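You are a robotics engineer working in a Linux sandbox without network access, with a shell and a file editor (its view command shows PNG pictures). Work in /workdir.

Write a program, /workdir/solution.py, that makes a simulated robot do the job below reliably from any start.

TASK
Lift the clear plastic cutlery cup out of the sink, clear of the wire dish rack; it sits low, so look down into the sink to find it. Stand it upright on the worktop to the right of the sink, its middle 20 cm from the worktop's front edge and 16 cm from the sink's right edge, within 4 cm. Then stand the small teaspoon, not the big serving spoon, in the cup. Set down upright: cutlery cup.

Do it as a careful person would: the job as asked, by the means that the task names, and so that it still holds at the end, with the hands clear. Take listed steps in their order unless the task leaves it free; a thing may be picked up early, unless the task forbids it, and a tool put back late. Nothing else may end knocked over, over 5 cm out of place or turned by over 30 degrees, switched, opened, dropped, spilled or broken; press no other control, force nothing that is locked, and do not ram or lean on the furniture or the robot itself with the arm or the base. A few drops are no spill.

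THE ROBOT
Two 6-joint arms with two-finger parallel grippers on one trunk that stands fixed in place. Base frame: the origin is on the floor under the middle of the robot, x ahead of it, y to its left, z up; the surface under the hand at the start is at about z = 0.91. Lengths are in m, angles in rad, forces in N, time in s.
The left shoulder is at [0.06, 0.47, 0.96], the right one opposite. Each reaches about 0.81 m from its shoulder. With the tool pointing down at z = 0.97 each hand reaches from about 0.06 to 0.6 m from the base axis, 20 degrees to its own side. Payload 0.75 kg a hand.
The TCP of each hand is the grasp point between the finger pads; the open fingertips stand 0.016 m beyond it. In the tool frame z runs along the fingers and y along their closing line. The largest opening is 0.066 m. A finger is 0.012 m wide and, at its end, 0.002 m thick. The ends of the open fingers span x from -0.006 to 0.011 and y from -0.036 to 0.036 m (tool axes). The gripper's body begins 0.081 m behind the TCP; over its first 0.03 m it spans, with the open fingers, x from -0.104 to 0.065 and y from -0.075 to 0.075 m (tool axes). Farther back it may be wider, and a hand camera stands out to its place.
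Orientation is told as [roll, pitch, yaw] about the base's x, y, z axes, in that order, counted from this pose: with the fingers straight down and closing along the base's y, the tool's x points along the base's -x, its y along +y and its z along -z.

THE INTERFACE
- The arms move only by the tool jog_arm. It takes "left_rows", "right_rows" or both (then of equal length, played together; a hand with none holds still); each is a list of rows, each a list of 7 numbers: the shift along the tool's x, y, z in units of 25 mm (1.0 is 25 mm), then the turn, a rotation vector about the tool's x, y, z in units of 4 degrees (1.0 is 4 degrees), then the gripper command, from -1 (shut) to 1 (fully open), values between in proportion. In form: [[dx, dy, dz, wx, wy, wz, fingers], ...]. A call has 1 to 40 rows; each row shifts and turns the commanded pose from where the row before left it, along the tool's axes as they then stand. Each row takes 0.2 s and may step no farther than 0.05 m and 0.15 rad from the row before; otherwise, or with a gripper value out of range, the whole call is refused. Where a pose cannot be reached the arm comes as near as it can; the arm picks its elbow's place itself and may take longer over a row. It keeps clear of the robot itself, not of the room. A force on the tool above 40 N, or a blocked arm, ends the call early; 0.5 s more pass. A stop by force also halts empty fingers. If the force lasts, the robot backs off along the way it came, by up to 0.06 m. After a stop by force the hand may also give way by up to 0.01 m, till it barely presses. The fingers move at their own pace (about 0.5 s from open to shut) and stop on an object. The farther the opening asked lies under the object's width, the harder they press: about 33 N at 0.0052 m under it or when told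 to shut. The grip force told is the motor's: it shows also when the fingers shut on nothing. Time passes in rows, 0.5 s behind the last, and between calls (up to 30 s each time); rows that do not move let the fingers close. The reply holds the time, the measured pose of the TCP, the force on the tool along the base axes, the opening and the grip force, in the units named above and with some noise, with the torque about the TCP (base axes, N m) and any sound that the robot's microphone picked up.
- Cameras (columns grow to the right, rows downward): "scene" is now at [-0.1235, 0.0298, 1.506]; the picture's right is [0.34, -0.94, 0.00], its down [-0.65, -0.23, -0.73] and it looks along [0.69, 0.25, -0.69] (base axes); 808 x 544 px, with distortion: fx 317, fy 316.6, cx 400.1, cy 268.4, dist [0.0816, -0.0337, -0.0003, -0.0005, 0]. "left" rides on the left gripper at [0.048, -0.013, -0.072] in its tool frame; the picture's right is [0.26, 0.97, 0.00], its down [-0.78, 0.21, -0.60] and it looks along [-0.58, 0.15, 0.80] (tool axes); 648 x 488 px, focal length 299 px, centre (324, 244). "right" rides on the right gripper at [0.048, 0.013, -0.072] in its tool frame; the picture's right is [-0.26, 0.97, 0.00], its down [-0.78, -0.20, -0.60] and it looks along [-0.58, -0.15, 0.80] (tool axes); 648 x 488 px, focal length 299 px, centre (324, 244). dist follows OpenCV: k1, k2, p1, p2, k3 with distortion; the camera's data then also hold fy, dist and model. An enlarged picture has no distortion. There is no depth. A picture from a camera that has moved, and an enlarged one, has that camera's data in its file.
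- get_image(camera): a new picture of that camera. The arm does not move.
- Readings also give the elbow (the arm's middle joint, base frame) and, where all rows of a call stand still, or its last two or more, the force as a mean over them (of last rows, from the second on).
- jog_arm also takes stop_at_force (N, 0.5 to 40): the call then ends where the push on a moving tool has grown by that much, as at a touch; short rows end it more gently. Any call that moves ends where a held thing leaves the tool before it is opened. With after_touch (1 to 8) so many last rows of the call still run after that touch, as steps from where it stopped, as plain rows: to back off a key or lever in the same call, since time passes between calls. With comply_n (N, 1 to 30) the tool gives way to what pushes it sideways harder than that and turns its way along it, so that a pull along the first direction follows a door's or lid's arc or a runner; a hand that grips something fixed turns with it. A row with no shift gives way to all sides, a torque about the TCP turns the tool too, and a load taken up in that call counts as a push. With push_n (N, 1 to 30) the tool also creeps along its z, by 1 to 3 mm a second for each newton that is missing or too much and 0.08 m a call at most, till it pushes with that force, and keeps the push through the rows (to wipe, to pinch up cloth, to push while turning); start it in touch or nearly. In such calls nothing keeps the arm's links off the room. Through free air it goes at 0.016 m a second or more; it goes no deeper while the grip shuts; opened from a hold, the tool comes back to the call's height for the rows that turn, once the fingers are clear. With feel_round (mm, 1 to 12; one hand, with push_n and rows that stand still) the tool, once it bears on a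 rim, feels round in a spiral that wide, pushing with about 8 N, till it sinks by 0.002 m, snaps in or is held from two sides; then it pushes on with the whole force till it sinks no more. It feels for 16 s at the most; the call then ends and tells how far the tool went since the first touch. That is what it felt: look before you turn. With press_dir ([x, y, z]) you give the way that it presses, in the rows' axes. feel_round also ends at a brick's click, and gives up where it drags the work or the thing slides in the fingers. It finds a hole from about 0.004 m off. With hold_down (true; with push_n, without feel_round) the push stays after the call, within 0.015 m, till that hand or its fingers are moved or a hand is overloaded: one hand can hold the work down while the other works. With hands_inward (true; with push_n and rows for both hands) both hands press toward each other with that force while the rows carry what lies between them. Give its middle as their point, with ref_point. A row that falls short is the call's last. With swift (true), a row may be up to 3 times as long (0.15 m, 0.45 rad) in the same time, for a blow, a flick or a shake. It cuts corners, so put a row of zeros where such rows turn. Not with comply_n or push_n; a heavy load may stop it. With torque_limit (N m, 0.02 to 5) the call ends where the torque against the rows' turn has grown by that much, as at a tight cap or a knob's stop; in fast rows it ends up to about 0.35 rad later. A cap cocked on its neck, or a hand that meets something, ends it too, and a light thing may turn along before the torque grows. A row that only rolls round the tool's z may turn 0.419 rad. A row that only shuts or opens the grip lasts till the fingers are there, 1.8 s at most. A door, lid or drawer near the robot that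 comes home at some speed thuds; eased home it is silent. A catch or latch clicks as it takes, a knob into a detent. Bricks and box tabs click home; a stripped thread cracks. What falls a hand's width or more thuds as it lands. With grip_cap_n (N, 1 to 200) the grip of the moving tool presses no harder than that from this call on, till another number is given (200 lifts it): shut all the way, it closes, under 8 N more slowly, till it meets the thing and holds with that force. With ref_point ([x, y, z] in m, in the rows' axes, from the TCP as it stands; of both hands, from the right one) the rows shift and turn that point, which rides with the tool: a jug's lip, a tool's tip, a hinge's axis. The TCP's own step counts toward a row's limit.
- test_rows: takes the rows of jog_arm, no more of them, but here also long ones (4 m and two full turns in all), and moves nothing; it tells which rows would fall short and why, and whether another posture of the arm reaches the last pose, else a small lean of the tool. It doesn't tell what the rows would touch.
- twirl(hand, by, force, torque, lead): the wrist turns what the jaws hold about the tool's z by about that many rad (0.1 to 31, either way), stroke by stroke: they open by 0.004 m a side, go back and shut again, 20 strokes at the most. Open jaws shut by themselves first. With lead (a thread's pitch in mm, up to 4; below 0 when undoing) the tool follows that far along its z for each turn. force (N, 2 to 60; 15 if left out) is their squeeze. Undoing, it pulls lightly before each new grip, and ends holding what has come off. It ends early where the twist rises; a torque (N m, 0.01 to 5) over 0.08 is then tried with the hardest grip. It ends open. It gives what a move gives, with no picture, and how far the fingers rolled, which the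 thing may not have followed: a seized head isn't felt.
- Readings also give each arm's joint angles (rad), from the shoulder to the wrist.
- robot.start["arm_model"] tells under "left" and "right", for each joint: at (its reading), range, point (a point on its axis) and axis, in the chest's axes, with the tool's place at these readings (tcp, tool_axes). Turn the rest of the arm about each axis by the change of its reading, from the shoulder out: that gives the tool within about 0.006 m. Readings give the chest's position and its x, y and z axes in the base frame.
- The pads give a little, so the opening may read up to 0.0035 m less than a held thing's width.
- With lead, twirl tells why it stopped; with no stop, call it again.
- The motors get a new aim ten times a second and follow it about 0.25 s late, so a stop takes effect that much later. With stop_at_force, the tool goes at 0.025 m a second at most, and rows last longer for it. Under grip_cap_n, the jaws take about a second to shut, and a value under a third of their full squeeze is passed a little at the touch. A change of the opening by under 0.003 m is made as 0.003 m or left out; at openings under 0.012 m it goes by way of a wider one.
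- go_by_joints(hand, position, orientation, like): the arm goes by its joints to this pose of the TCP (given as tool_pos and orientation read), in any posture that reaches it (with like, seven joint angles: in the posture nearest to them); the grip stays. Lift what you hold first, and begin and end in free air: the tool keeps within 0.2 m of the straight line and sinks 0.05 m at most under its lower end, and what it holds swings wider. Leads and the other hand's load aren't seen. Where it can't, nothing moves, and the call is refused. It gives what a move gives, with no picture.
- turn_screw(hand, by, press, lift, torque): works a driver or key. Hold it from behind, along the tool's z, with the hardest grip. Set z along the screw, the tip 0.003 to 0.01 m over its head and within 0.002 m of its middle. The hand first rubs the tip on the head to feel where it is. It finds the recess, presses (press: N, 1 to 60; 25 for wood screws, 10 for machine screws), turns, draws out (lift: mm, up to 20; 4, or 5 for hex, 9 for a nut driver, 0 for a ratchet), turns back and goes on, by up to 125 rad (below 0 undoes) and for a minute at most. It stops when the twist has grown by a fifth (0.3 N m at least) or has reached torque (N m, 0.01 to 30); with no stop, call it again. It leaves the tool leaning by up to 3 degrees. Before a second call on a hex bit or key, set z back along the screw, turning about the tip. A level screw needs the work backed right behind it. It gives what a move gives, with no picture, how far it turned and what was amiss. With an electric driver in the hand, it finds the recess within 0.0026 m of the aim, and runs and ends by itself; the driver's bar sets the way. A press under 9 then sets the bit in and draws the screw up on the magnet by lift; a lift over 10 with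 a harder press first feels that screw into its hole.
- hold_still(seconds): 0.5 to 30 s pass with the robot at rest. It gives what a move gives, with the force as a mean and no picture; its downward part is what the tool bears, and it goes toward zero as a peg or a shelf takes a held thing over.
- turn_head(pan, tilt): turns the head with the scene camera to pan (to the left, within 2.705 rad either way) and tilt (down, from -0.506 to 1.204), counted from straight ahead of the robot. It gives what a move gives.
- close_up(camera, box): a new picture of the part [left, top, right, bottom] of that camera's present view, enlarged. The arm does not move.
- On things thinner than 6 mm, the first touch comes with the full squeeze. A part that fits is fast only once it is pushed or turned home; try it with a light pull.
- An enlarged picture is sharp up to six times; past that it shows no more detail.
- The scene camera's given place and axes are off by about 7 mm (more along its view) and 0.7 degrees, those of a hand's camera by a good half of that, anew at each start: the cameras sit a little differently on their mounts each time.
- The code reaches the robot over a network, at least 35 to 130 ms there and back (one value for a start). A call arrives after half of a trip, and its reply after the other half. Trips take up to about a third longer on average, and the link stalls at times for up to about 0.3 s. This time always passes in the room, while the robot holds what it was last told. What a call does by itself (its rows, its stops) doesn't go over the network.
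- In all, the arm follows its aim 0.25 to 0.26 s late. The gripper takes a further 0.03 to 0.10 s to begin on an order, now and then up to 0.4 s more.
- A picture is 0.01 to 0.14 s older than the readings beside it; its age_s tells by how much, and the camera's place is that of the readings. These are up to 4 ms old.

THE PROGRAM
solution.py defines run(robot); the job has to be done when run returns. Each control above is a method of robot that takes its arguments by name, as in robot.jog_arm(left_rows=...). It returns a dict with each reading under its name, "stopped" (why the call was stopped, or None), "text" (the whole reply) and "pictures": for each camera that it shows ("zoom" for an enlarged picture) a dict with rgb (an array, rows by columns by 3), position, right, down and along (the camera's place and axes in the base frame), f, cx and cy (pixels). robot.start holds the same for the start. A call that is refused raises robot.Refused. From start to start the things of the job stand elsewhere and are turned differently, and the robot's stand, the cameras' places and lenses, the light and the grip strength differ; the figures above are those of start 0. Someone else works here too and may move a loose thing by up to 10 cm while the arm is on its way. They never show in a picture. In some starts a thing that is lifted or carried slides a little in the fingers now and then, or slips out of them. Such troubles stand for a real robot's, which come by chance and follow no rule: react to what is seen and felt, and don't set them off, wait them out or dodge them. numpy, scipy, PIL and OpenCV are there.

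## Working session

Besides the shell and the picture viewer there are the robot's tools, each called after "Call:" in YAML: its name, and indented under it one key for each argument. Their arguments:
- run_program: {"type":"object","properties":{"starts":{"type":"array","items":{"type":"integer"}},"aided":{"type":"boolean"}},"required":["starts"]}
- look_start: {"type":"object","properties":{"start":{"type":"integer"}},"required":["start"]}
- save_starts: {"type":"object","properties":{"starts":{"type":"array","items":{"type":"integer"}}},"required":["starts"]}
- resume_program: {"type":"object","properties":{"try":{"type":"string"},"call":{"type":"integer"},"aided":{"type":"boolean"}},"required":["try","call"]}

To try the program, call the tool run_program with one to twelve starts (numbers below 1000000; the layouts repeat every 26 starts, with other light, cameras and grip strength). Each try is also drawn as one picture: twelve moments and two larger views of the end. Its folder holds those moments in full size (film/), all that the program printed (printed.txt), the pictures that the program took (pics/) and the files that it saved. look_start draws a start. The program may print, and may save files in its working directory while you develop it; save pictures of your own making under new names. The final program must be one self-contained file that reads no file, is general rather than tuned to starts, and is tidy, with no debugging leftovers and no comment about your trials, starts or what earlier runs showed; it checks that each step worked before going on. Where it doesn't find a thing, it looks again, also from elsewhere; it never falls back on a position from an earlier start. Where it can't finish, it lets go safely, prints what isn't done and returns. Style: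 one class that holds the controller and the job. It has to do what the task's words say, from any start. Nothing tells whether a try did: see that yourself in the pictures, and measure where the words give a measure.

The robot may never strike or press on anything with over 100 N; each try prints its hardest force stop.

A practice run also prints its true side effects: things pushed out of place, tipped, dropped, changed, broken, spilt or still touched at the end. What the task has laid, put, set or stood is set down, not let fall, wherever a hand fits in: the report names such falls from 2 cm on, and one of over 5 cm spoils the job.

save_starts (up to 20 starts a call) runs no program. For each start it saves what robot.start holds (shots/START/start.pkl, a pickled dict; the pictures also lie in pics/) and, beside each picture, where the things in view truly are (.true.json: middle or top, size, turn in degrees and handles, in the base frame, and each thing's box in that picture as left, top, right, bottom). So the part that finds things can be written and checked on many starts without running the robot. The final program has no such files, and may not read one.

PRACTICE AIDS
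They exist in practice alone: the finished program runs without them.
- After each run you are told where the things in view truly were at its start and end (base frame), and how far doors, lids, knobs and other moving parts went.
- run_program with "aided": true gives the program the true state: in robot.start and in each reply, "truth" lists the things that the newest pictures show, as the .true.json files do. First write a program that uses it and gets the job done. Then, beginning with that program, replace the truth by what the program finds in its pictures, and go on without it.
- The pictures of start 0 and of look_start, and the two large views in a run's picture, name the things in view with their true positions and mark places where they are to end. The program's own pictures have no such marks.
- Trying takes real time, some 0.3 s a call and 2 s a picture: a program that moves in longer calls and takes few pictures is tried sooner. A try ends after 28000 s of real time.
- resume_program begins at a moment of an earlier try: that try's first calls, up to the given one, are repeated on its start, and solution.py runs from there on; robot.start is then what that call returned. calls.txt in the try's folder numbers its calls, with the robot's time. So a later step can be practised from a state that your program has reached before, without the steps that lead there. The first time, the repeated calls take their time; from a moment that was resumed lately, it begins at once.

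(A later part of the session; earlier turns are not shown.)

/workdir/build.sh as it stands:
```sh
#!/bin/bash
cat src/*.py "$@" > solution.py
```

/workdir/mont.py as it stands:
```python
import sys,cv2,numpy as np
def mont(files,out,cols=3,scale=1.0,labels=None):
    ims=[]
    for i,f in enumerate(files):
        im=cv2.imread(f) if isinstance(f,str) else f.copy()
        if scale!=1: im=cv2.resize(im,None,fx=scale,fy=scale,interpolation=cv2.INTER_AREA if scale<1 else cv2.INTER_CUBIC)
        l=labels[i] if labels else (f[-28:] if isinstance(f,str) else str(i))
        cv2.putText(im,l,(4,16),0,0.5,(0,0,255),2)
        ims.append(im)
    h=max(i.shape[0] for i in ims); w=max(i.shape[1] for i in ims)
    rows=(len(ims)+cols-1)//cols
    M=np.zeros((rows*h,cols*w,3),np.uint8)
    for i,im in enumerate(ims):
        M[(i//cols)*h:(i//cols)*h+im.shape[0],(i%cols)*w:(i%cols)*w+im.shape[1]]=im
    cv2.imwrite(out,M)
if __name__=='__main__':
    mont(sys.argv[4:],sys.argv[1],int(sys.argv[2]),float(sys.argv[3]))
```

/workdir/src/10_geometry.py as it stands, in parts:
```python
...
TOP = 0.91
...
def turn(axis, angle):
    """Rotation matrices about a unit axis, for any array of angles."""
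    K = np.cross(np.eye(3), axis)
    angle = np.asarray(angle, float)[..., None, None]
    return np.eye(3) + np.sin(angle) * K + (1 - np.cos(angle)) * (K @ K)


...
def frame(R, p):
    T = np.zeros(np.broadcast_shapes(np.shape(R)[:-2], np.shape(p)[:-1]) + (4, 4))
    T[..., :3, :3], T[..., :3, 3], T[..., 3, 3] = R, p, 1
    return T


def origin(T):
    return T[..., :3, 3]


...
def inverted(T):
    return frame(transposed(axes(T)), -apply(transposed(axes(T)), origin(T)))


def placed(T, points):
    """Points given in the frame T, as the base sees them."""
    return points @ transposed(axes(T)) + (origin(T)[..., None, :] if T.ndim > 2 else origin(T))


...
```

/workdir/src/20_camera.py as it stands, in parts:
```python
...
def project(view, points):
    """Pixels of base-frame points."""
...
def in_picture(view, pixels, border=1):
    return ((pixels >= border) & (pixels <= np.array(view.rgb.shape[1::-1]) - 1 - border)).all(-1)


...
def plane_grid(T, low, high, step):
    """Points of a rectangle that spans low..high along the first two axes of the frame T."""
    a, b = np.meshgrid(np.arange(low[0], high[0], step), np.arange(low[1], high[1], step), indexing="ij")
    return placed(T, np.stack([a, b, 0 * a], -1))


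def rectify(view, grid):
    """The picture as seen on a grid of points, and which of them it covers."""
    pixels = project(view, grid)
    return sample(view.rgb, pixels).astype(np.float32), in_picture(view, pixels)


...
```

Call:
run_program:
  starts: [8,3]
  aided: true

```text
start 8: the program ran to its end; ended at 184 s after 135 calls; force stops 1, the hardest at 40 N; side effects: none; picture: runs/007_start8/film.png
truly, at the start (base frame, m): cutlery cup middle [0.468, 0.162, 0.709], turned -95.0 degrees; right worktop top [0.58, -0.63, 0.91], turned -90.0 degrees; teaspoon middle [0.345, -0.297, 0.917], turned 69.0 degrees; dishwasher power button middle [0.292, -0.205, 0.771], slid to -0.0 (shut 0.0, open 0.002); dishwasher program dial middle [0.283, -0.265, 0.777], turned to 0.0 degrees (shut 0.0, open 240.0); green mug middle [0.601, -0.246, 0.955], turned -120.0 degrees
truly, at the end (base frame, m): cutlery cup middle [0.336, -0.062, 0.964], turned -17.0 degrees; right worktop top [0.58, -0.63, 0.91], turned -90.0 degrees; teaspoon middle [0.339, -0.08, 0.977], turned 121.0 degrees; dishwasher start button middle [0.292, -0.545, 0.771], slid to -0.0 (shut 0.0, open 0.002); side plate middle [0.65, -0.65, 0.92], turned -90.0 degrees; cream bowl middle [0.64, -0.41, 0.932], turned -90.0 degrees
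truly, parts that move: dishwasher power button slides from 0 (shut) to 2 (open) mm: -0 at the start, -0 to -0 on the way, -0 at the end; dishwasher program dial turns from 0 (shut) to 240 (open) degrees: 0 at the start, 0 to 0 on the way, 0 at the end; dishwasher start button slides from 0 (shut) to 2 (open) mm: -0 at the start, -0 to -0 on the way, -0 at the end; disposer button slides from 0 (shut) to 5 (open) mm: -0 at the start, -0 to -0 on the way, -0 at the end; tap lever turns from 0 (shut) to 30 (open) degrees: -0 at the start, -0 to -0 on the way, -0 at the end; right sink cupboard door turns from 0 (shut) to 108 (open) degrees: 0 at the start, 0 to 0 on the way, 0 at the end
-14.7, -19.0, -7.7] exp [ 0.45  -0.093  0.939] [('cut', [0.346, -0.066, 0.964], -25.0, 0, [0.91, 1.018]), ('tea', [0.345, -0.297, 0.917], 69.0, 0, [0.91, 0.924])]
   mv True [ 1.8 -0.1 -0.4] [ 0.2 -0.3  0.2]
   cup down open 0.0 F [14.1, 20.1, 5.3] exp [ 0.451 -0.093  0.908] [('cut', [0.346, -0.067, 0.964], -25.0, 0, [0.91, 1.018]), ('tea', [0.345, -0.297, 0.917], 69.0, 0, [0.91, 0.924])]
   mv True [-3.1  1.4 -3.7] [ 0.   0.6 -0.6]
   cup left open 0.066 F [10.3, 17.5, 5.0] exp [ 0.452 -0.09   0.91 ] [('cut', [0.336, -0.062, 0.964], -17.0, 0, [0.91, 1.018]), ('tea', [0.345, -0.297, 0.917], 69.0, 0, [0.91, 0.924])]
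travel right [0.036 0.034 0.038 0.041 0.045 0.048 0.052] 0.025
SPOON right 0.5973850646814555 True [ 0.5   0.   -0.87] [-0.057  0.     0.015] [ 0.328 -0.061  0.985]
travel right [0.06 0.06 0.06 0.06 0.06 0.06 0.06] 0.025
   spoon hover open 0.066 F [13.6, -2.4, 2.9] exp [ 0.345 -0.297  0.91 ] [('cut', [0.336, -0.062, 0.964], -17.0, 0, [0.91, 1.018]), ('tea', [0.345, -0.297, 0.917], 69.0, 0, [0.91, 0.924])]
   mv True [-0.2  0.6  0.7] [-0.1  0.2  0. ]
   mv True [ 0.5 -1.6  4.3] [-0.5  0.3 -0. ]
STOPPED stopped in row 1 (right hand): the force on the tool passed its limit at 40 N (the readings are from after the stop); the commanded pose is now the measured one
   spoon shut open 0.029 F [4.1, 1.5, -2.3] exp [ 0.345 -0.297  0.91 ] [('cut', [0.336, -0.062, 0.964], -17.0, 0, [0.91, 1.018]), ('tea', [0.345, -0.296, 0.917], 69.0, 0, [0.91, 0.924])]
   mv True [-1.8 -0.8  4.1] [-0.6  0.2 -0.7]
   spoon up open 0.0076 F [3.3, 0.0, -9.3] exp [ 0.342 -0.297  0.953] [('cut', [0.336, -0.062, 0.964], -17.0, 0, [0.91, 1.018]), ('tea', [0.344, -0.297, 0.961], 70.0, 1, [0.954, 0.969])]
travel right [0.014 0.031 0.042 0.048 0.048 0.048] 0.025
True
   spoon over open 0.0076 F [-15.0, -9.4, -7.8] exp [ 0.333 -0.062  1.114] [('cut', [0.336, -0.062, 0.964], -17.0, 0, [0.91, 1.018]), ('tea', [0.334, -0.065, 1.116], 131.0, 98, [1.046, 1.186])]
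   mv True [-0.8  2.1  1. ] [-0.1 -0.3 -0.4]
   spoon down open 0.0076 F [1.3, 0.2, 6.1] exp [ 0.327 -0.059  0.987] [('cut', [0.336, -0.062, 0.964], -17.0, 0, [0.91, 1.018]), ('tea', [0.329, -0.062, 0.988], 124.0, 98, [0.917, 1.058])]
   mv True [-0.3 -0.4 -3.4] [-0.2 -0.2  0.2]
   spoon left open 0.0657 F [0.6, 0.2, 0.2] exp [ 0.328 -0.061  0.985] [('cut', [0.336, -0.062, 0.964], -17.0, 0, [0.91, 1.018]), ('tea', [0.339, -0.08, 0.977], 121.0, 116, [0.911, 1.044])]
travel right [0.041 0.042 0.043 0.044 0.046 0.048 0.05 ] 0.025

start 3: the program ran to its end; ended at 134 s after 102 calls; force stops 1, the hardest at 40 N; side effects: none; picture: runs/007_start3/film.png
truly, at the start (base frame, m): cutlery cup middle [0.468, 0.362, 0.709], turned -95.0 degrees; right worktop top [0.58, -0.43, 0.91], turned -90.0 degrees; teaspoon middle [0.316, 0.057, 0.917], turned 109.0 degrees; cutlery cup top [0.471, 0.369, 0.66], turned -90.0 degrees; dishwasher start button middle [0.292, -0.345, 0.771], slid to -0.0 (shut 0.0, open 0.002); serving spoon middle [0.37, -0.758, 0.916], turned -90.0 degrees; side plate middle [0.65, -0.45, 0.92], turned -90.0 degrees; dish brush middle [0.546, 0.423, 0.722], turned -89.0 degrees
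truly, at the end (base frame, m): cutlery cup middle [0.452, 0.099, 0.964], turned -80.0 degrees; right worktop top [0.58, -0.43, 0.91], turned -90.0 degrees; teaspoon middle [0.446, 0.079, 0.979], turned 77.0 degrees; cutlery cup top [0.453, 0.107, 0.914], turned -75.0 degrees; serving spoon middle [0.37, -0.758, 0.916], turned -90.0 degrees; dishwasher start button middle [0.292, -0.345, 0.771], slid to -0.0 (shut 0.0, open 0.002)
truly, parts that move: dishwasher start button slides from 0 (shut) to 2 (open) mm: -0 at the start, -0 to -0 on the way, -0 at the end; dishwasher program dial turns from 0 (shut) to 240 (open) degrees: 0 at the start, 0 to 0 on the way, 0 at the end; dishwasher power button slides from 0 (shut) to 2 (open) mm: -0 at the start, -0 to -0 on the way, -0 at the end; tap lever turns from 0 (shut) to 30 (open) degrees: -0 at the start, -0 to -0 on the way, -0 at the end; disposer button slides from 0 (shut) to 5 (open) mm: -0 at the start, -0 to -0 on the way, -0 at the end; temperature collar turns from 0 (shut) to 90 (open) degrees: -0 at the start, -0 to -0 on the way, -0 at the end; tap spout turns from 0 (shut) to 60 (open) degrees: 0 at the start, 0 to 0 on the way, 0 at the end; right sink cupboard door turns from 0 (shut) to 108 (open) degrees: 0 at the start, 0 to 0 on the way, 0 at the end

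   cup over open 0.001 F [-14.4, 10.6, -8.0] exp [0.45  0.115 0.937] [('cut', [0.449, 0.102, 0.976], -81.0, 3, [0.919, 1.033]), ('tea', [0.316, 0.057, 0.917], 109.0, 0, [0.91, 0.924])]
STOPPED stopped in row 3 (left hand): the force on the tool passed its limit at 40 N (the readings are from after the stop); the commanded pose is now the measured one
   mv False [ 0.2 -0.7 15.7] [ 2.  -1.   0.1]
   cup down open 0.001 F [1.8, -1.6, 2.0] exp [0.452 0.111 0.926] [('cut', [0.452, 0.1, 0.966], -80.0, 3, [0.909, 1.023]), ('tea', [0.316, 0.057, 0.917], 109.0, 0, [0.91, 0.924])]
   mv True [-1.2 -1.6  7.6] [ 1.  -0.8  0.1]
   cup left open 0.066 F [-11.7, 7.9, -6.3] exp [0.45  0.116 0.91 ] [('cut', [0.452, 0.099, 0.964], -80.0, 0, [0.91, 1.018]), ('tea', [0.316, 0.057, 0.917], 109.0, 0, [0.91, 0.924])]
travel left [0.05  0.052 0.055 0.058 0.062 0.065 0.068] 0.025
SPOON right 0.5505939849025694 True [ 0.5   0.   -0.87] [-0.051  0.     0.018] [0.45  0.106 0.985]
travel right [0.061 0.061 0.061 0.061 0.061 0.061 0.061] 0.025
   spoon hover open 0.066 F [-11.9, -12.2, -3.8] exp [0.316 0.057 0.91 ] [('cut', [0.452, 0.099, 0.964], -80.0, 0, [0.91, 1.018]), ('tea', [0.316, 0.057, 0.917], 109.0, 0, [0.91, 0.924])]
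   mv True [ 1.6 -0.5 -0.1] [ 0.   0.1 -0.1]
   mv True [0.4 0.2 5.2] [ 0.4 -0.2 -0.1]
   spoon shut open 0.0082 F [2.6, 1.0, 9.8] exp [0.316 0.057 0.91 ] [('cut', [0.452, 0.099, 0.964], -80.0, 0, [0.91, 1.018]), ('tea', [0.317, 0.059, 0.917], 108.0, 4, [0.909, 0.926])]
   mv True [-0.  -1.3 -9.6] [-0.5  0.9  0.1]
   spoon up open 0.0082 F [-1.3, 0.3, -9.1] exp [0.317 0.053 0.938] [('cut', [0.452, 0.099, 0.964], -80.0, 0, [0.91, 1.018]), ('tea', [0.317, 0.055, 0.947], 109.0, 5, [0.937, 0.956])]
travel right [-0.007  0.01   0.033  0.037  0.039  0.043] 0.023
True
   spoon over open 0.0082 F [-11.9, -12.1, -6.5] exp [0.451 0.106 1.121] [('cut', [0.452, 0.099, 0.964], -80.0, 0, [0.91, 1.018]), ('tea', [0.452, 0.097, 1.117], 76.0, 98, [1.047, 1.187])]
   mv True [-1.8  0.5  1.9] [-0.2  0.   0. ]
   spoon down open 0.0082 F [2.1, 1.4, 5.0] exp [0.448 0.107 0.987] [('cut', [0.452, 0.099, 0.964], -80.0, 0, [0.91, 1.018]), ('tea', [0.45, 0.096, 0.982], 76.0, 98, [0.912, 1.052])]
   mv True [ 1.  -0.1 -1.7] [ 0.2 -0.4 -0.1]
   spoon left open 0.066 F [13.8, 12.9, -1.0] exp [0.45  0.106 0.985] [('cut', [0.452, 0.099, 0.964], -80.0, 0, [0.91, 1.018]), ('tea', [0.446, 0.079, 0.979], 77.0, 113, [0.911, 1.046])]
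travel right [0.045 0.044 0.046 0.049 0.052 0.055 0.058] 0.025
```

```bash
cd /workdir; head -42 runs/007_start8/printed.txt | cut -c1-210 | sed "s/, ('tea.*//"; echo; head -28 runs/007_start3/printed.txt | cut -c1-210| sed "s/, ('tea.*//"
```

```text
travel right [0.156 0.156 0.156 0.156 0.156 0.156 0.156] 0.025
travel right [0.097 0.097 0.097 0.097 0.097 0.097 0.097] 0.025
travel right [0.11  0.106 0.117 0.124 0.13  0.13  0.133] 0.025
travel right [0.143 0.143 0.143 0.143 0.143 0.143 0.143] 0.025
travel right [0.144 0.145 0.148 0.15  0.154 0.156 0.159] 0.025
travel left [0.142 0.142 0.142 0.142 0.142 0.142 0.142] 0.025
travel left [0.107 0.107 0.107 0.107 0.107 0.107 0.107] 0.025
travel left [0.115 0.112 0.124 0.131 0.138 0.138 0.141] 0.025
travel left [0.103 0.103 0.103 0.103 0.103 0.103 0.103] 0.025
travel left [0.104 0.105 0.108 0.111 0.114 0.117 0.12 ] 0.025
matches [(0, 1), (0, 2), (0, 3), (0, 4), (0, 5), (0, 6), (0, 7), (0, 8), (1, 2), (1, 3), (1, 4), (1, 5), (1, 6), (1, 7), (1, 8), (2, 3), (2, 4), (2, 5), (2, 6), (2, 7), (2, 8), (3, 4), (3, 5), (3, 6), (3, 7), (
edges -0.12266129032258077 [np.float64(-0.11858721624850672), np.float64(-0.11779243786356429), np.float64(-0.11849035015164049), np.float64(-0.11772189638318677), np.float64(-0.08416129032258073), np.float64(-
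left [-1.1 -0.4 -0.1  4.5 -0.6 -0.8] [-1.6 -3.8 -1.6] [ 0.2 -0.  -0.1]
right [-0.8 -0.1  0.2  0.4  0.9 -1.9] [0.3 0.5 4.9] [ 0.2 -0.5 -0.5]
scene [0. 0. 0. 0. 0. 0.] [-0.5 -4.9  9.4] [0.4 0.2 0.6]
goal [ 0.4516 -0.0904  0.91  ] sink [0.3706 0.07   0.91  ] -0.31
travel left [0.118 0.12  0.12  0.12  0.12  0.12  0.12 ] 0.025
travel left [0.118 0.126 0.128 0.13  0.132 0.133 0.135] 0.025
CUP left 0.9499943041835731 0 [-0.14 -0.14 -0.98] [0.342 0.    0.91 ]
travel left [0.118 0.125 0.125 0.125 0.125 0.125 0.125] 0.025
   mv True [ 0.4 -1.5 -0.4] [-0.1  0.1  0. ]
   cup hover open 0.066 F [-1.3, 0.7, 5.0] exp [0.469 0.171 0.655] [('cut', [0.468, 0.162, 0.709], -95.0, 0, [0.655, 0.764])
   mv True [-1.2 -1.4  0.3] [0.1 0.5 0.2]
   cup shut open 0.001 F [-2.2, 1.4, 5.6] exp [0.469 0.171 0.655] [('cut', [0.468, 0.163, 0.71], -95.0, 1, [0.655, 0.765])
   mv True [-3.8 -0.1 -4.8] [-0.3  0.7  0.1]
   cup up open 0.001 F [13.0, -6.7, -8.7] exp [0.465 0.174 0.679] [('cut', [0.465, 0.166, 0.735], -95.0, 0, [0.681, 0.79])
   mv True [ 0.4  1.9 -1.5] [-0.  -0.2 -0.1]
travel left [0.023 0.017 0.024 0.024 0.024 0.024 0.024] 0.02
True
   cup over open 0.001 F [-8.4, 15.5, -6.5] exp [0.342 0.004 0.939] [('cut', [0.352, 0.004, 0.998], -30.0, 2, [0.942, 1.054])
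   mv True [ 1.9 -1.7  0.6] [ 0.3  0.2 -0.2]
   cup down open 0.001 F [0.4, -2.1, 5.6] exp [0.343 0.    0.908] [('cut', [0.353, 0.002, 0.965], -29.0, 1, [0.91, 1.02])
   mv True [-0.2  2.  -0.1] [ 0.  -0.2  0.3]
   cup left open 0.066 F [2.5, -6.6, -1.5] exp [0.342 0.    0.91 ] [('cut', [0.354, 0.002, 0.964], -29.0, 0, [0.91, 1.018])
travel left [0.045 0.045 0.048 0.051 0.054 0.057 0.06 ] 0.025
CUP right 0.9499943041835731 0 [ 0.41 -0.13 -0.9 ] [ 0.452 -0.09   0.91 ]
travel right [0.033 0.032 0.033 0.033 0.033 0.033 0.033] 0.025
   mv True [-1.2 -0.3 -1.1] [ 0.1  0.1 -0.4]
   cup hover open 0.066 F [-5.9, -19.0, -8.0] exp [0.346 0.006 0.91 ] [('cut', [0.347, -0.06, 0.964], -28.0, 0, [0.91, 1.018])
   mv True [ 0.6  0.8 -0.7] [-0.3 -0.2 -0.2]
   cup shut open 0.0 F [-2.7, -4.6, 1.9] exp [0.346 0.006 0.91 ] [('cut', [0.346, -0.066, 0.964], -25.0, 0, [0.91, 1.018])
   mv True [-1.8 -0.9 -2.5] [-0.1  0.8  0.3]

travel right [0.143 0.143 0.143 0.143 0.143 0.143 0.143] 0.025
travel right [0.095 0.095 0.095 0.095 0.095 0.095 0.095] 0.025
travel right [0.11  0.106 0.118 0.125 0.131 0.131 0.134] 0.025
travel right [0.146 0.146 0.146 0.146 0.146 0.146 0.146] 0.025
travel right [0.146 0.148 0.151 0.153 0.157 0.16  0.163] 0.025
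travel left [0.154 0.154 0.154 0.154 0.154 0.154 0.154] 0.025
travel left [0.103 0.103 0.103 0.103 0.103 0.103 0.103] 0.025
travel left [0.115 0.111 0.121 0.127 0.132 0.133 0.135] 0.025
travel left [0.121 0.121 0.121 0.121 0.121 0.121 0.121] 0.025
travel left [0.123 0.124 0.127 0.13  0.134 0.136 0.139] 0.025
matches [(0, 1), (0, 2), (0, 3), (0, 4), (0, 5), (0, 6), (0, 7), (0, 8), (1, 2), (1, 3), (1, 4), (1, 5), (1, 6), (1, 7), (1, 8), (2, 3), (2, 4), (2, 5), (2, 6), (2, 7), (2, 8), (3, 4), (3, 5), (3, 6), (3, 7), (
edges -0.11429545454545437 [np.float64(-0.11633712121212098), np.float64(-0.11749835309617897), np.float64(-0.11847992056487178), np.float64(-0.11767045454545431), np.float64(-0.11734545454545435), np.float64(-
left [ 1.2  0.3 -0.1 -3.2  0.2 -2.7] [-4.5 -1.  -3.6] [ 0.3 -0.3 -0.1]
right [ 0.8  0.1 -0.2 -1.  -0.5 -1.9] [-4.1 -1.9  2.7] [-0.4  0.2  0.1]
scene [0. 0. 0. 0. 0. 0.] [  1.6   1.1 -11.9] [ 1.  -0.3  0. ]
goal [0.4503 0.116  0.91  ] sink [0.3676 0.276  0.91  ] 0.03
travel left [0.11 0.11 0.11 0.11 0.11 0.11 0.11] 0.025
travel left [0.119 0.115 0.116 0.117 0.118 0.118 0.119] 0.025
CUP left 1.0 0 [ 0.   -0.14 -0.99] [0.45  0.116 0.91 ]
travel left [0.118 0.122 0.122 0.122 0.122 0.122 0.122] 0.025
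   mv True [ 0.5 -0.8  0.7] [ 0.1 -0.3  0.1]
   cup hover open 0.066 F [0.6, 0.5, 5.4] exp [0.469 0.371 0.655] [('cut', [0.468, 0.362, 0.709], -95.0, 0, [0.655, 0.764])
   mv True [1.  0.3 0.5] [-0.3 -0.1  0.2]
   cup shut open 0.001 F [3.9, 1.1, 6.8] exp [0.469 0.371 0.655] [('cut', [0.468, 0.361, 0.71], -95.0, 0, [0.655, 0.764])
   mv True [-5.9 -1.1 -3.5] [ 0.3  1.5 -0.2]
   cup up open 0.001 F [1.5, 0.1, -8.7] exp [0.459 0.369 0.683] [('cut', [0.46, 0.359, 0.738], -95.0, 2, [0.681, 0.794])
   mv True [-1.  -0.3  2.8] [-0.4 -0.8 -0. ]
travel left [0.026 0.026 0.026 0.026 0.026 0.026 0.026] 0.022
```

```bash
cd /workdir && cat > sh.py <<'EOF'
import sys,pickle,cv2,numpy as np
from mont import mont
L=pickle.load(open(f'runs/{sys.argv[1]}/log.pkl','rb'))['log']
if len(sys.argv)==2: print([(i,v.camera[0],v.tag) for i,v in enumerate(L)]);sys.exit()
I=[int(a) for a in sys.argv[4:]]
mont([L[i].rgb[...,::-1].copy() for i in I],'v/a.png',int(sys.argv[2]),float(sys.argv[3]),[f'{i} {L[i].tag}' for i in I])
EOF
python3 sh.py 007_start8
```

```text
[(0, 's', 'survey'), (1, 's', 'survey'), (2, 's', 'cal'), (3, 'r', 'cal'), (4, 'r', 'cal'), (5, 'r', 'cal'), (6, 'r', 'cal'), (7, 'l', 'cal'), (8, 'l', 'cal'), (9, 'l', 'cal'), (10, 'l', 'cal'), (11, 'l', 'sink'), (12, 's', 'map'), (13, 'l', 'cup hover'), (14, 's', 'cup hover'), (15, 'l', 'cup shut'), (16, 's', 'cup shut'), (17, 'l', 'cup up'), (18, 's', 'cup up'), (19, 'l', 'cup over'), (20, 's', 'cup over'), (21, 'l', 'cup down'), (22, 's', 'cup down'), (23, 'l', 'cup left'), (24, 's', 'cup left'), (25, 's', 'map'), (26, 'r', 'cup hover'), (27, 's', 'cup hover'), (28, 'r', 'cup shut'), (29, 's', 'cup shut'), (30, 'r', 'cup up'), (31, 's', 'cup up'), (32, 'r', 'cup over'), (33, 's', 'cup over'), (34, 'r', 'cup down'), (35, 's', 'cup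 down'), (36, 'r', 'cup left'), (37, 's', 'cup left'), (38, 's', 'map'), (39, 'r', 'spoon hover'), (40, 's', 'spoon hover'), (41, 'r', 'spoon shut'), (42, 's', 'spoon shut'), (43, 'r', 'spoon up'), (44, 's', 'spoon up'), (45, 'r', 'spoon over'), (46, 's', 'spoon over'), (47, 'r', 'spoon down'), (48, 's', 'spoon down'), (49, 'r', 'spoon left'), (50, 's', 'spoon left'), (51, 's', 'map')]
```

```bash
cd /workdir && python3 sh.py 007_start8 3 0.8 11 13 15 19 20 23 25 26 27
```

```text
(no output)
```

View /workdir/v/a.png

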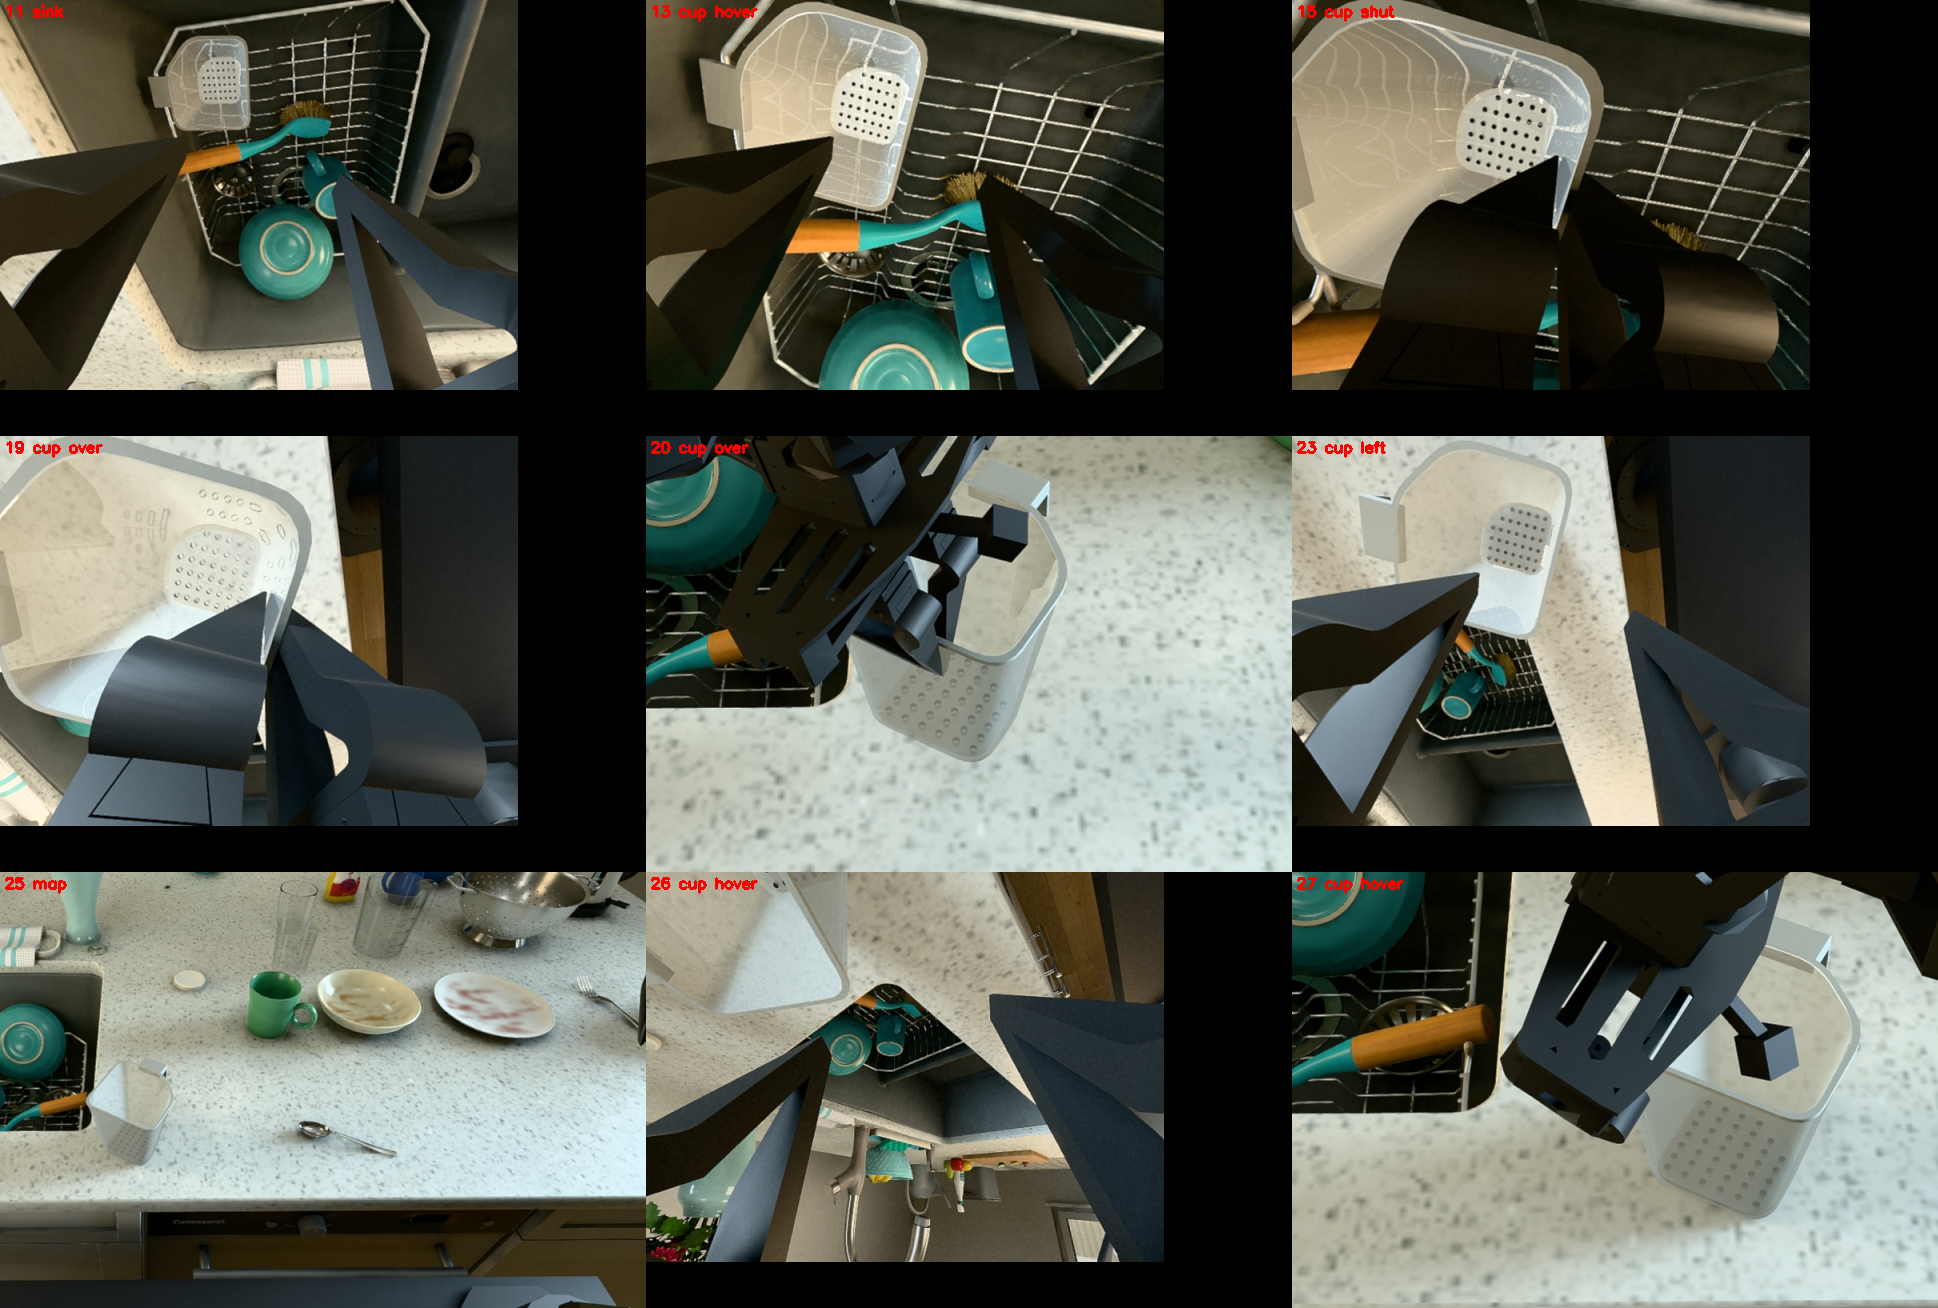

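```bash
cd /workdir && python3 sh.py 007_start8 3 0.8 37 39 41 43 45 46 47 49 50
```

```text
(no output)
```

View /workdir/v/a.png

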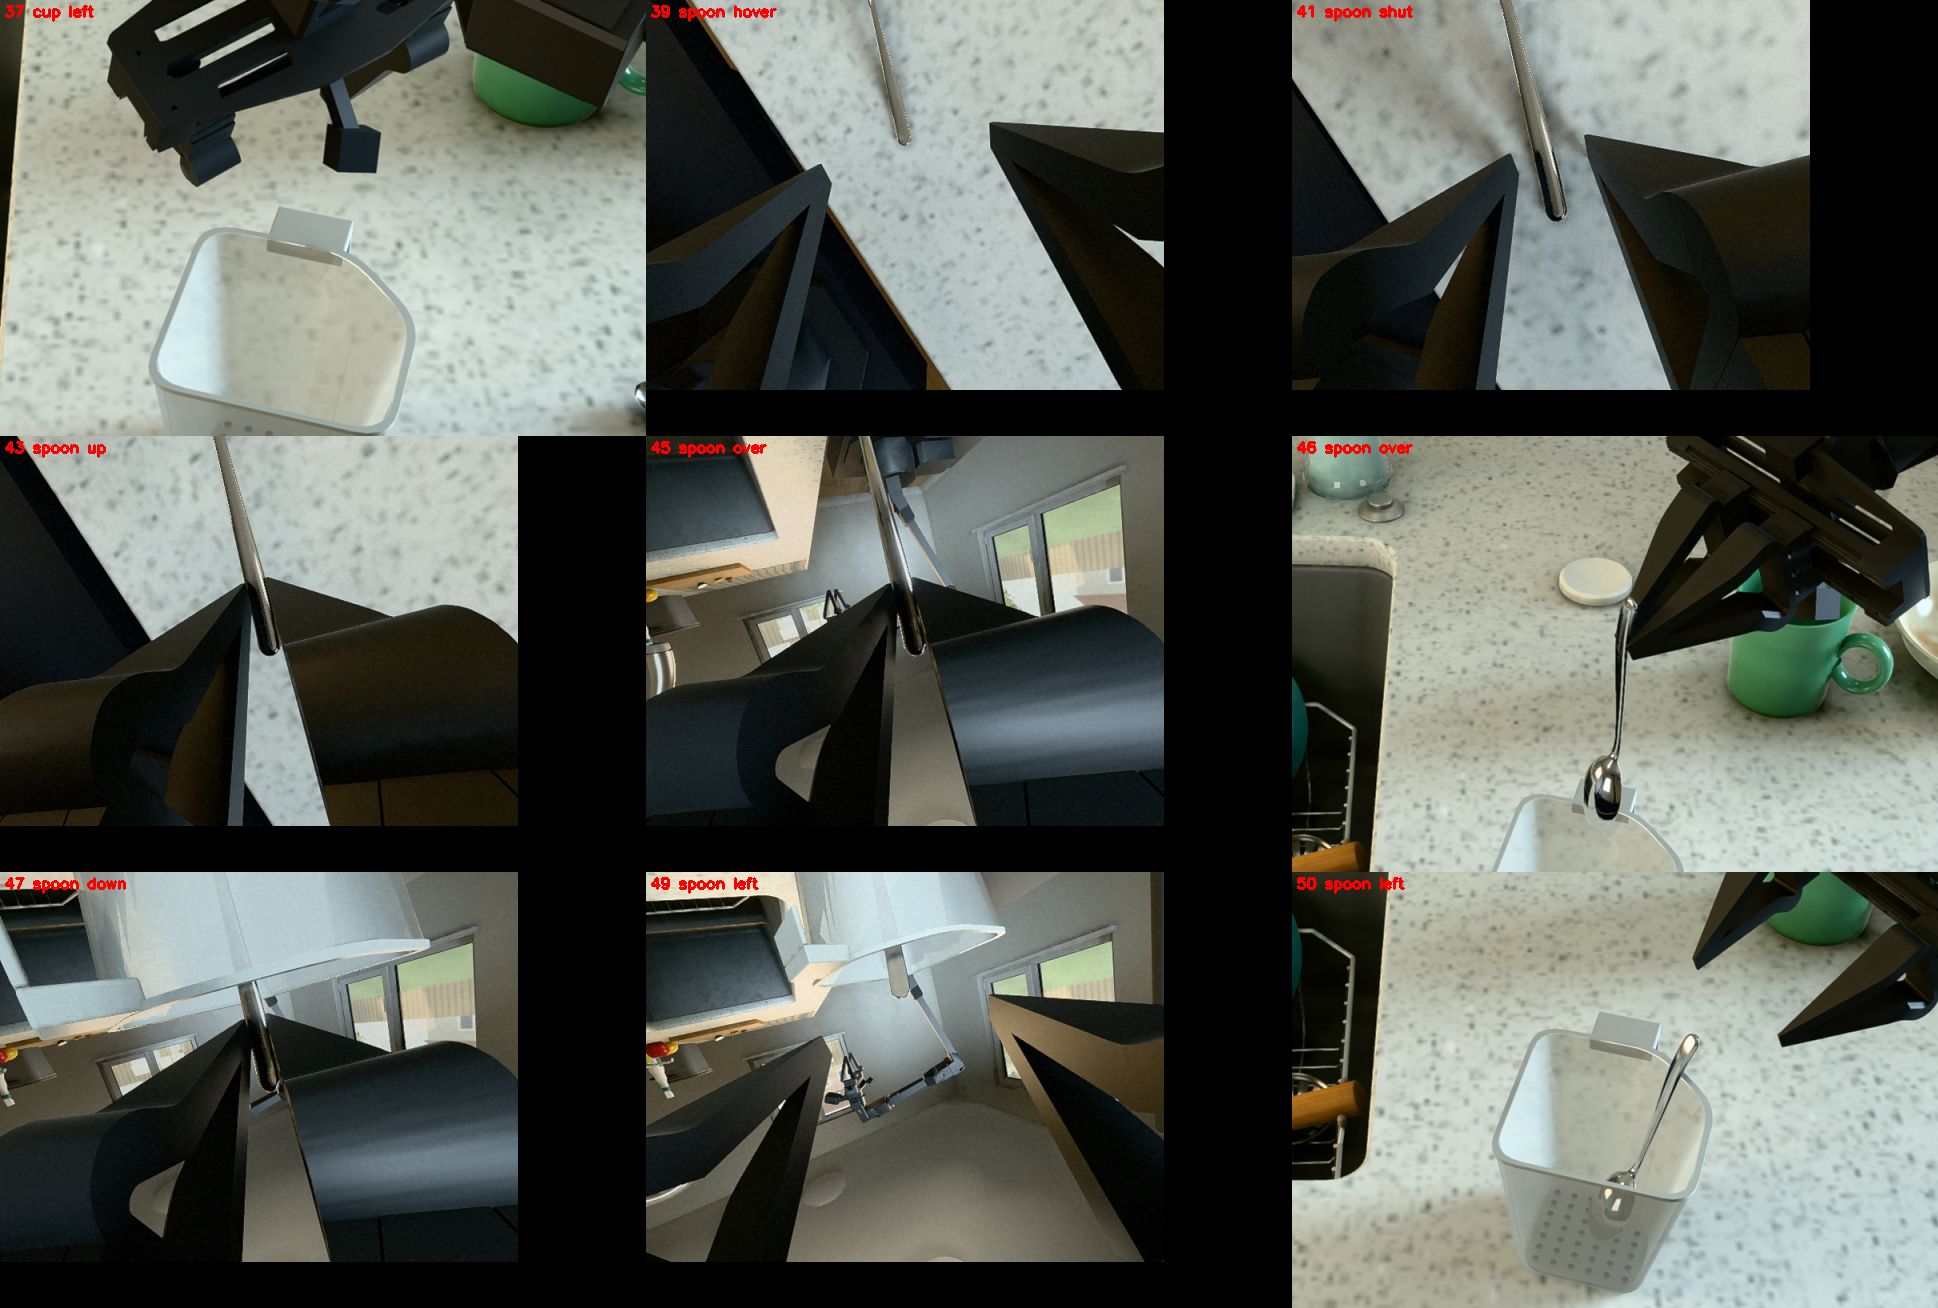

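```bash
cd /workdir && cat > lib.py <<'EOF'
import glob,json,pickle,time,sys
exec(''.join(open(f).read() for f in sorted(glob.glob('/workdir/src/*.py'))))
from mont import mont
np.set_printoptions(suppress=True,linewidth=200,precision=3)
def load(n): return Record(**pickle.load(open(f'/workdir/runs/{n}/log.pkl','rb')))
def tr(v,name):
    for t in v.truth:
        if t['name']==name and 'centre' in t: return t
def cup_true(v):
    t=tr(v,'cutlery cup')
    if t is None: return None
    return frame(turn(Z,np.radians(t['yaw']+90)),[*t['centre'][:2],t['foot_top_z'][0]])@frame(np.eye(3),[0,0.009,0])
def spoon_true(v):
    t=tr(v,'teaspoon')
    return None if t is None else frame(turn(Z,np.radians(t['yaw'])),[*t['centre'][:2],TOP])
def ortho(v,T,half=0.075,step=0.00025,lines=True):
    g=plane_grid(T,(-half,-half),(half+step/2,half+step/2),step)
    im=rectify(v,g)[0][::-1,::-1,::-1].astype(np.uint8).copy()
    if lines:
        n=round(0.01/step);c=len(im)//2
        for t in range(c%n,len(im),n): im[t,::4]=(0,0,255);im[::4,t]=(0,0,255)
        im[c]=(0,0,255);im[:,c]=(0,0,255)
    return im
EOF
cat > t5.py <<'EOF'
from lib import *
D=load('007_start8');ims=[];lab=[]
for i,z in ((23,.104),(25,.104),(50,.104),(13,.104),(23,.005),(50,.005)):
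    v=D.log[i];T=cup_true(v)@frame(np.eye(3),z*Z);ims.append(ortho(v,T));lab.append(f'{i} {z} {placed(inverted(T),origin(v.pose))}')
mont(ims,'v/a.png',3,1,lab)
EOF
python3 t5.py
```

```text
(no output)
```

View /workdir/v/a.png

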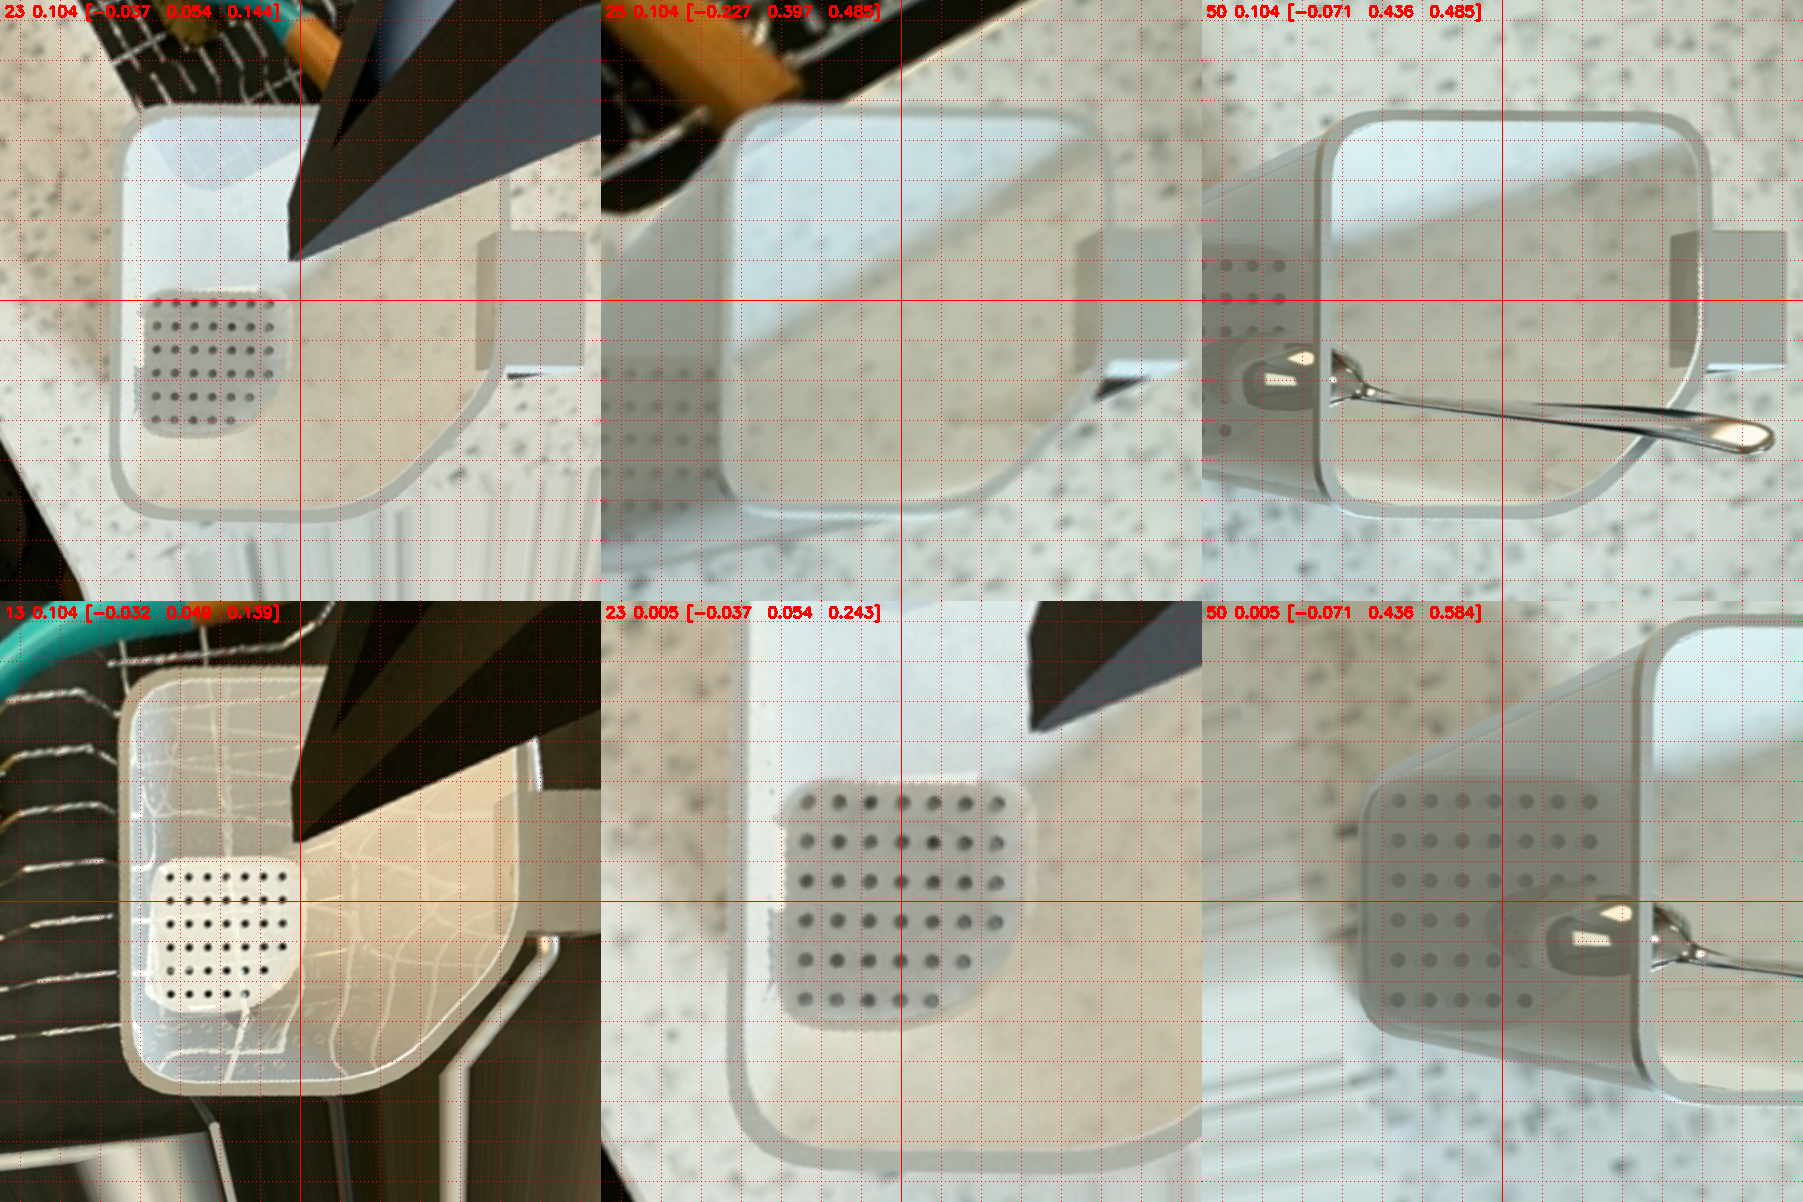

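```bash
cd /workdir && df -h . | tail -1; cat > t5.py <<'EOF'
from lib import *
ims=[];lab=[]
for n,I in (('007_start8',(3,4,5,6,39,40)),('007_start3',(3,4,5,6,7,8))):
  D=load(n)
  for i in I:
    v=D.log[i];T=spoon_true(D.log[2])@frame(turn(Z,np.pi/2),0.008*Z)
    if not in_picture(v,project(v,origin(T))): continue
    ims.append(ortho(v,T,0.08,0.0002)[280:520]);lab.append(f'{i} {placed(inverted(T),origin(v.pose))}')
v=load('007_start8').log[46];T=v.expect@frame(turn(X,np.pi/2)@turn(Z,np.pi/2),0);ims.append(ortho(v,T,0.08,0.0002)[280:520]);lab.append(f'side {placed(inverted(T),origin(v.pose))}')
mont(ims,'v/a.png',2,1,lab)
EOF
python3 t5.py
```

```text
/dev/vda        252G  2.1G   80G   3% /
```

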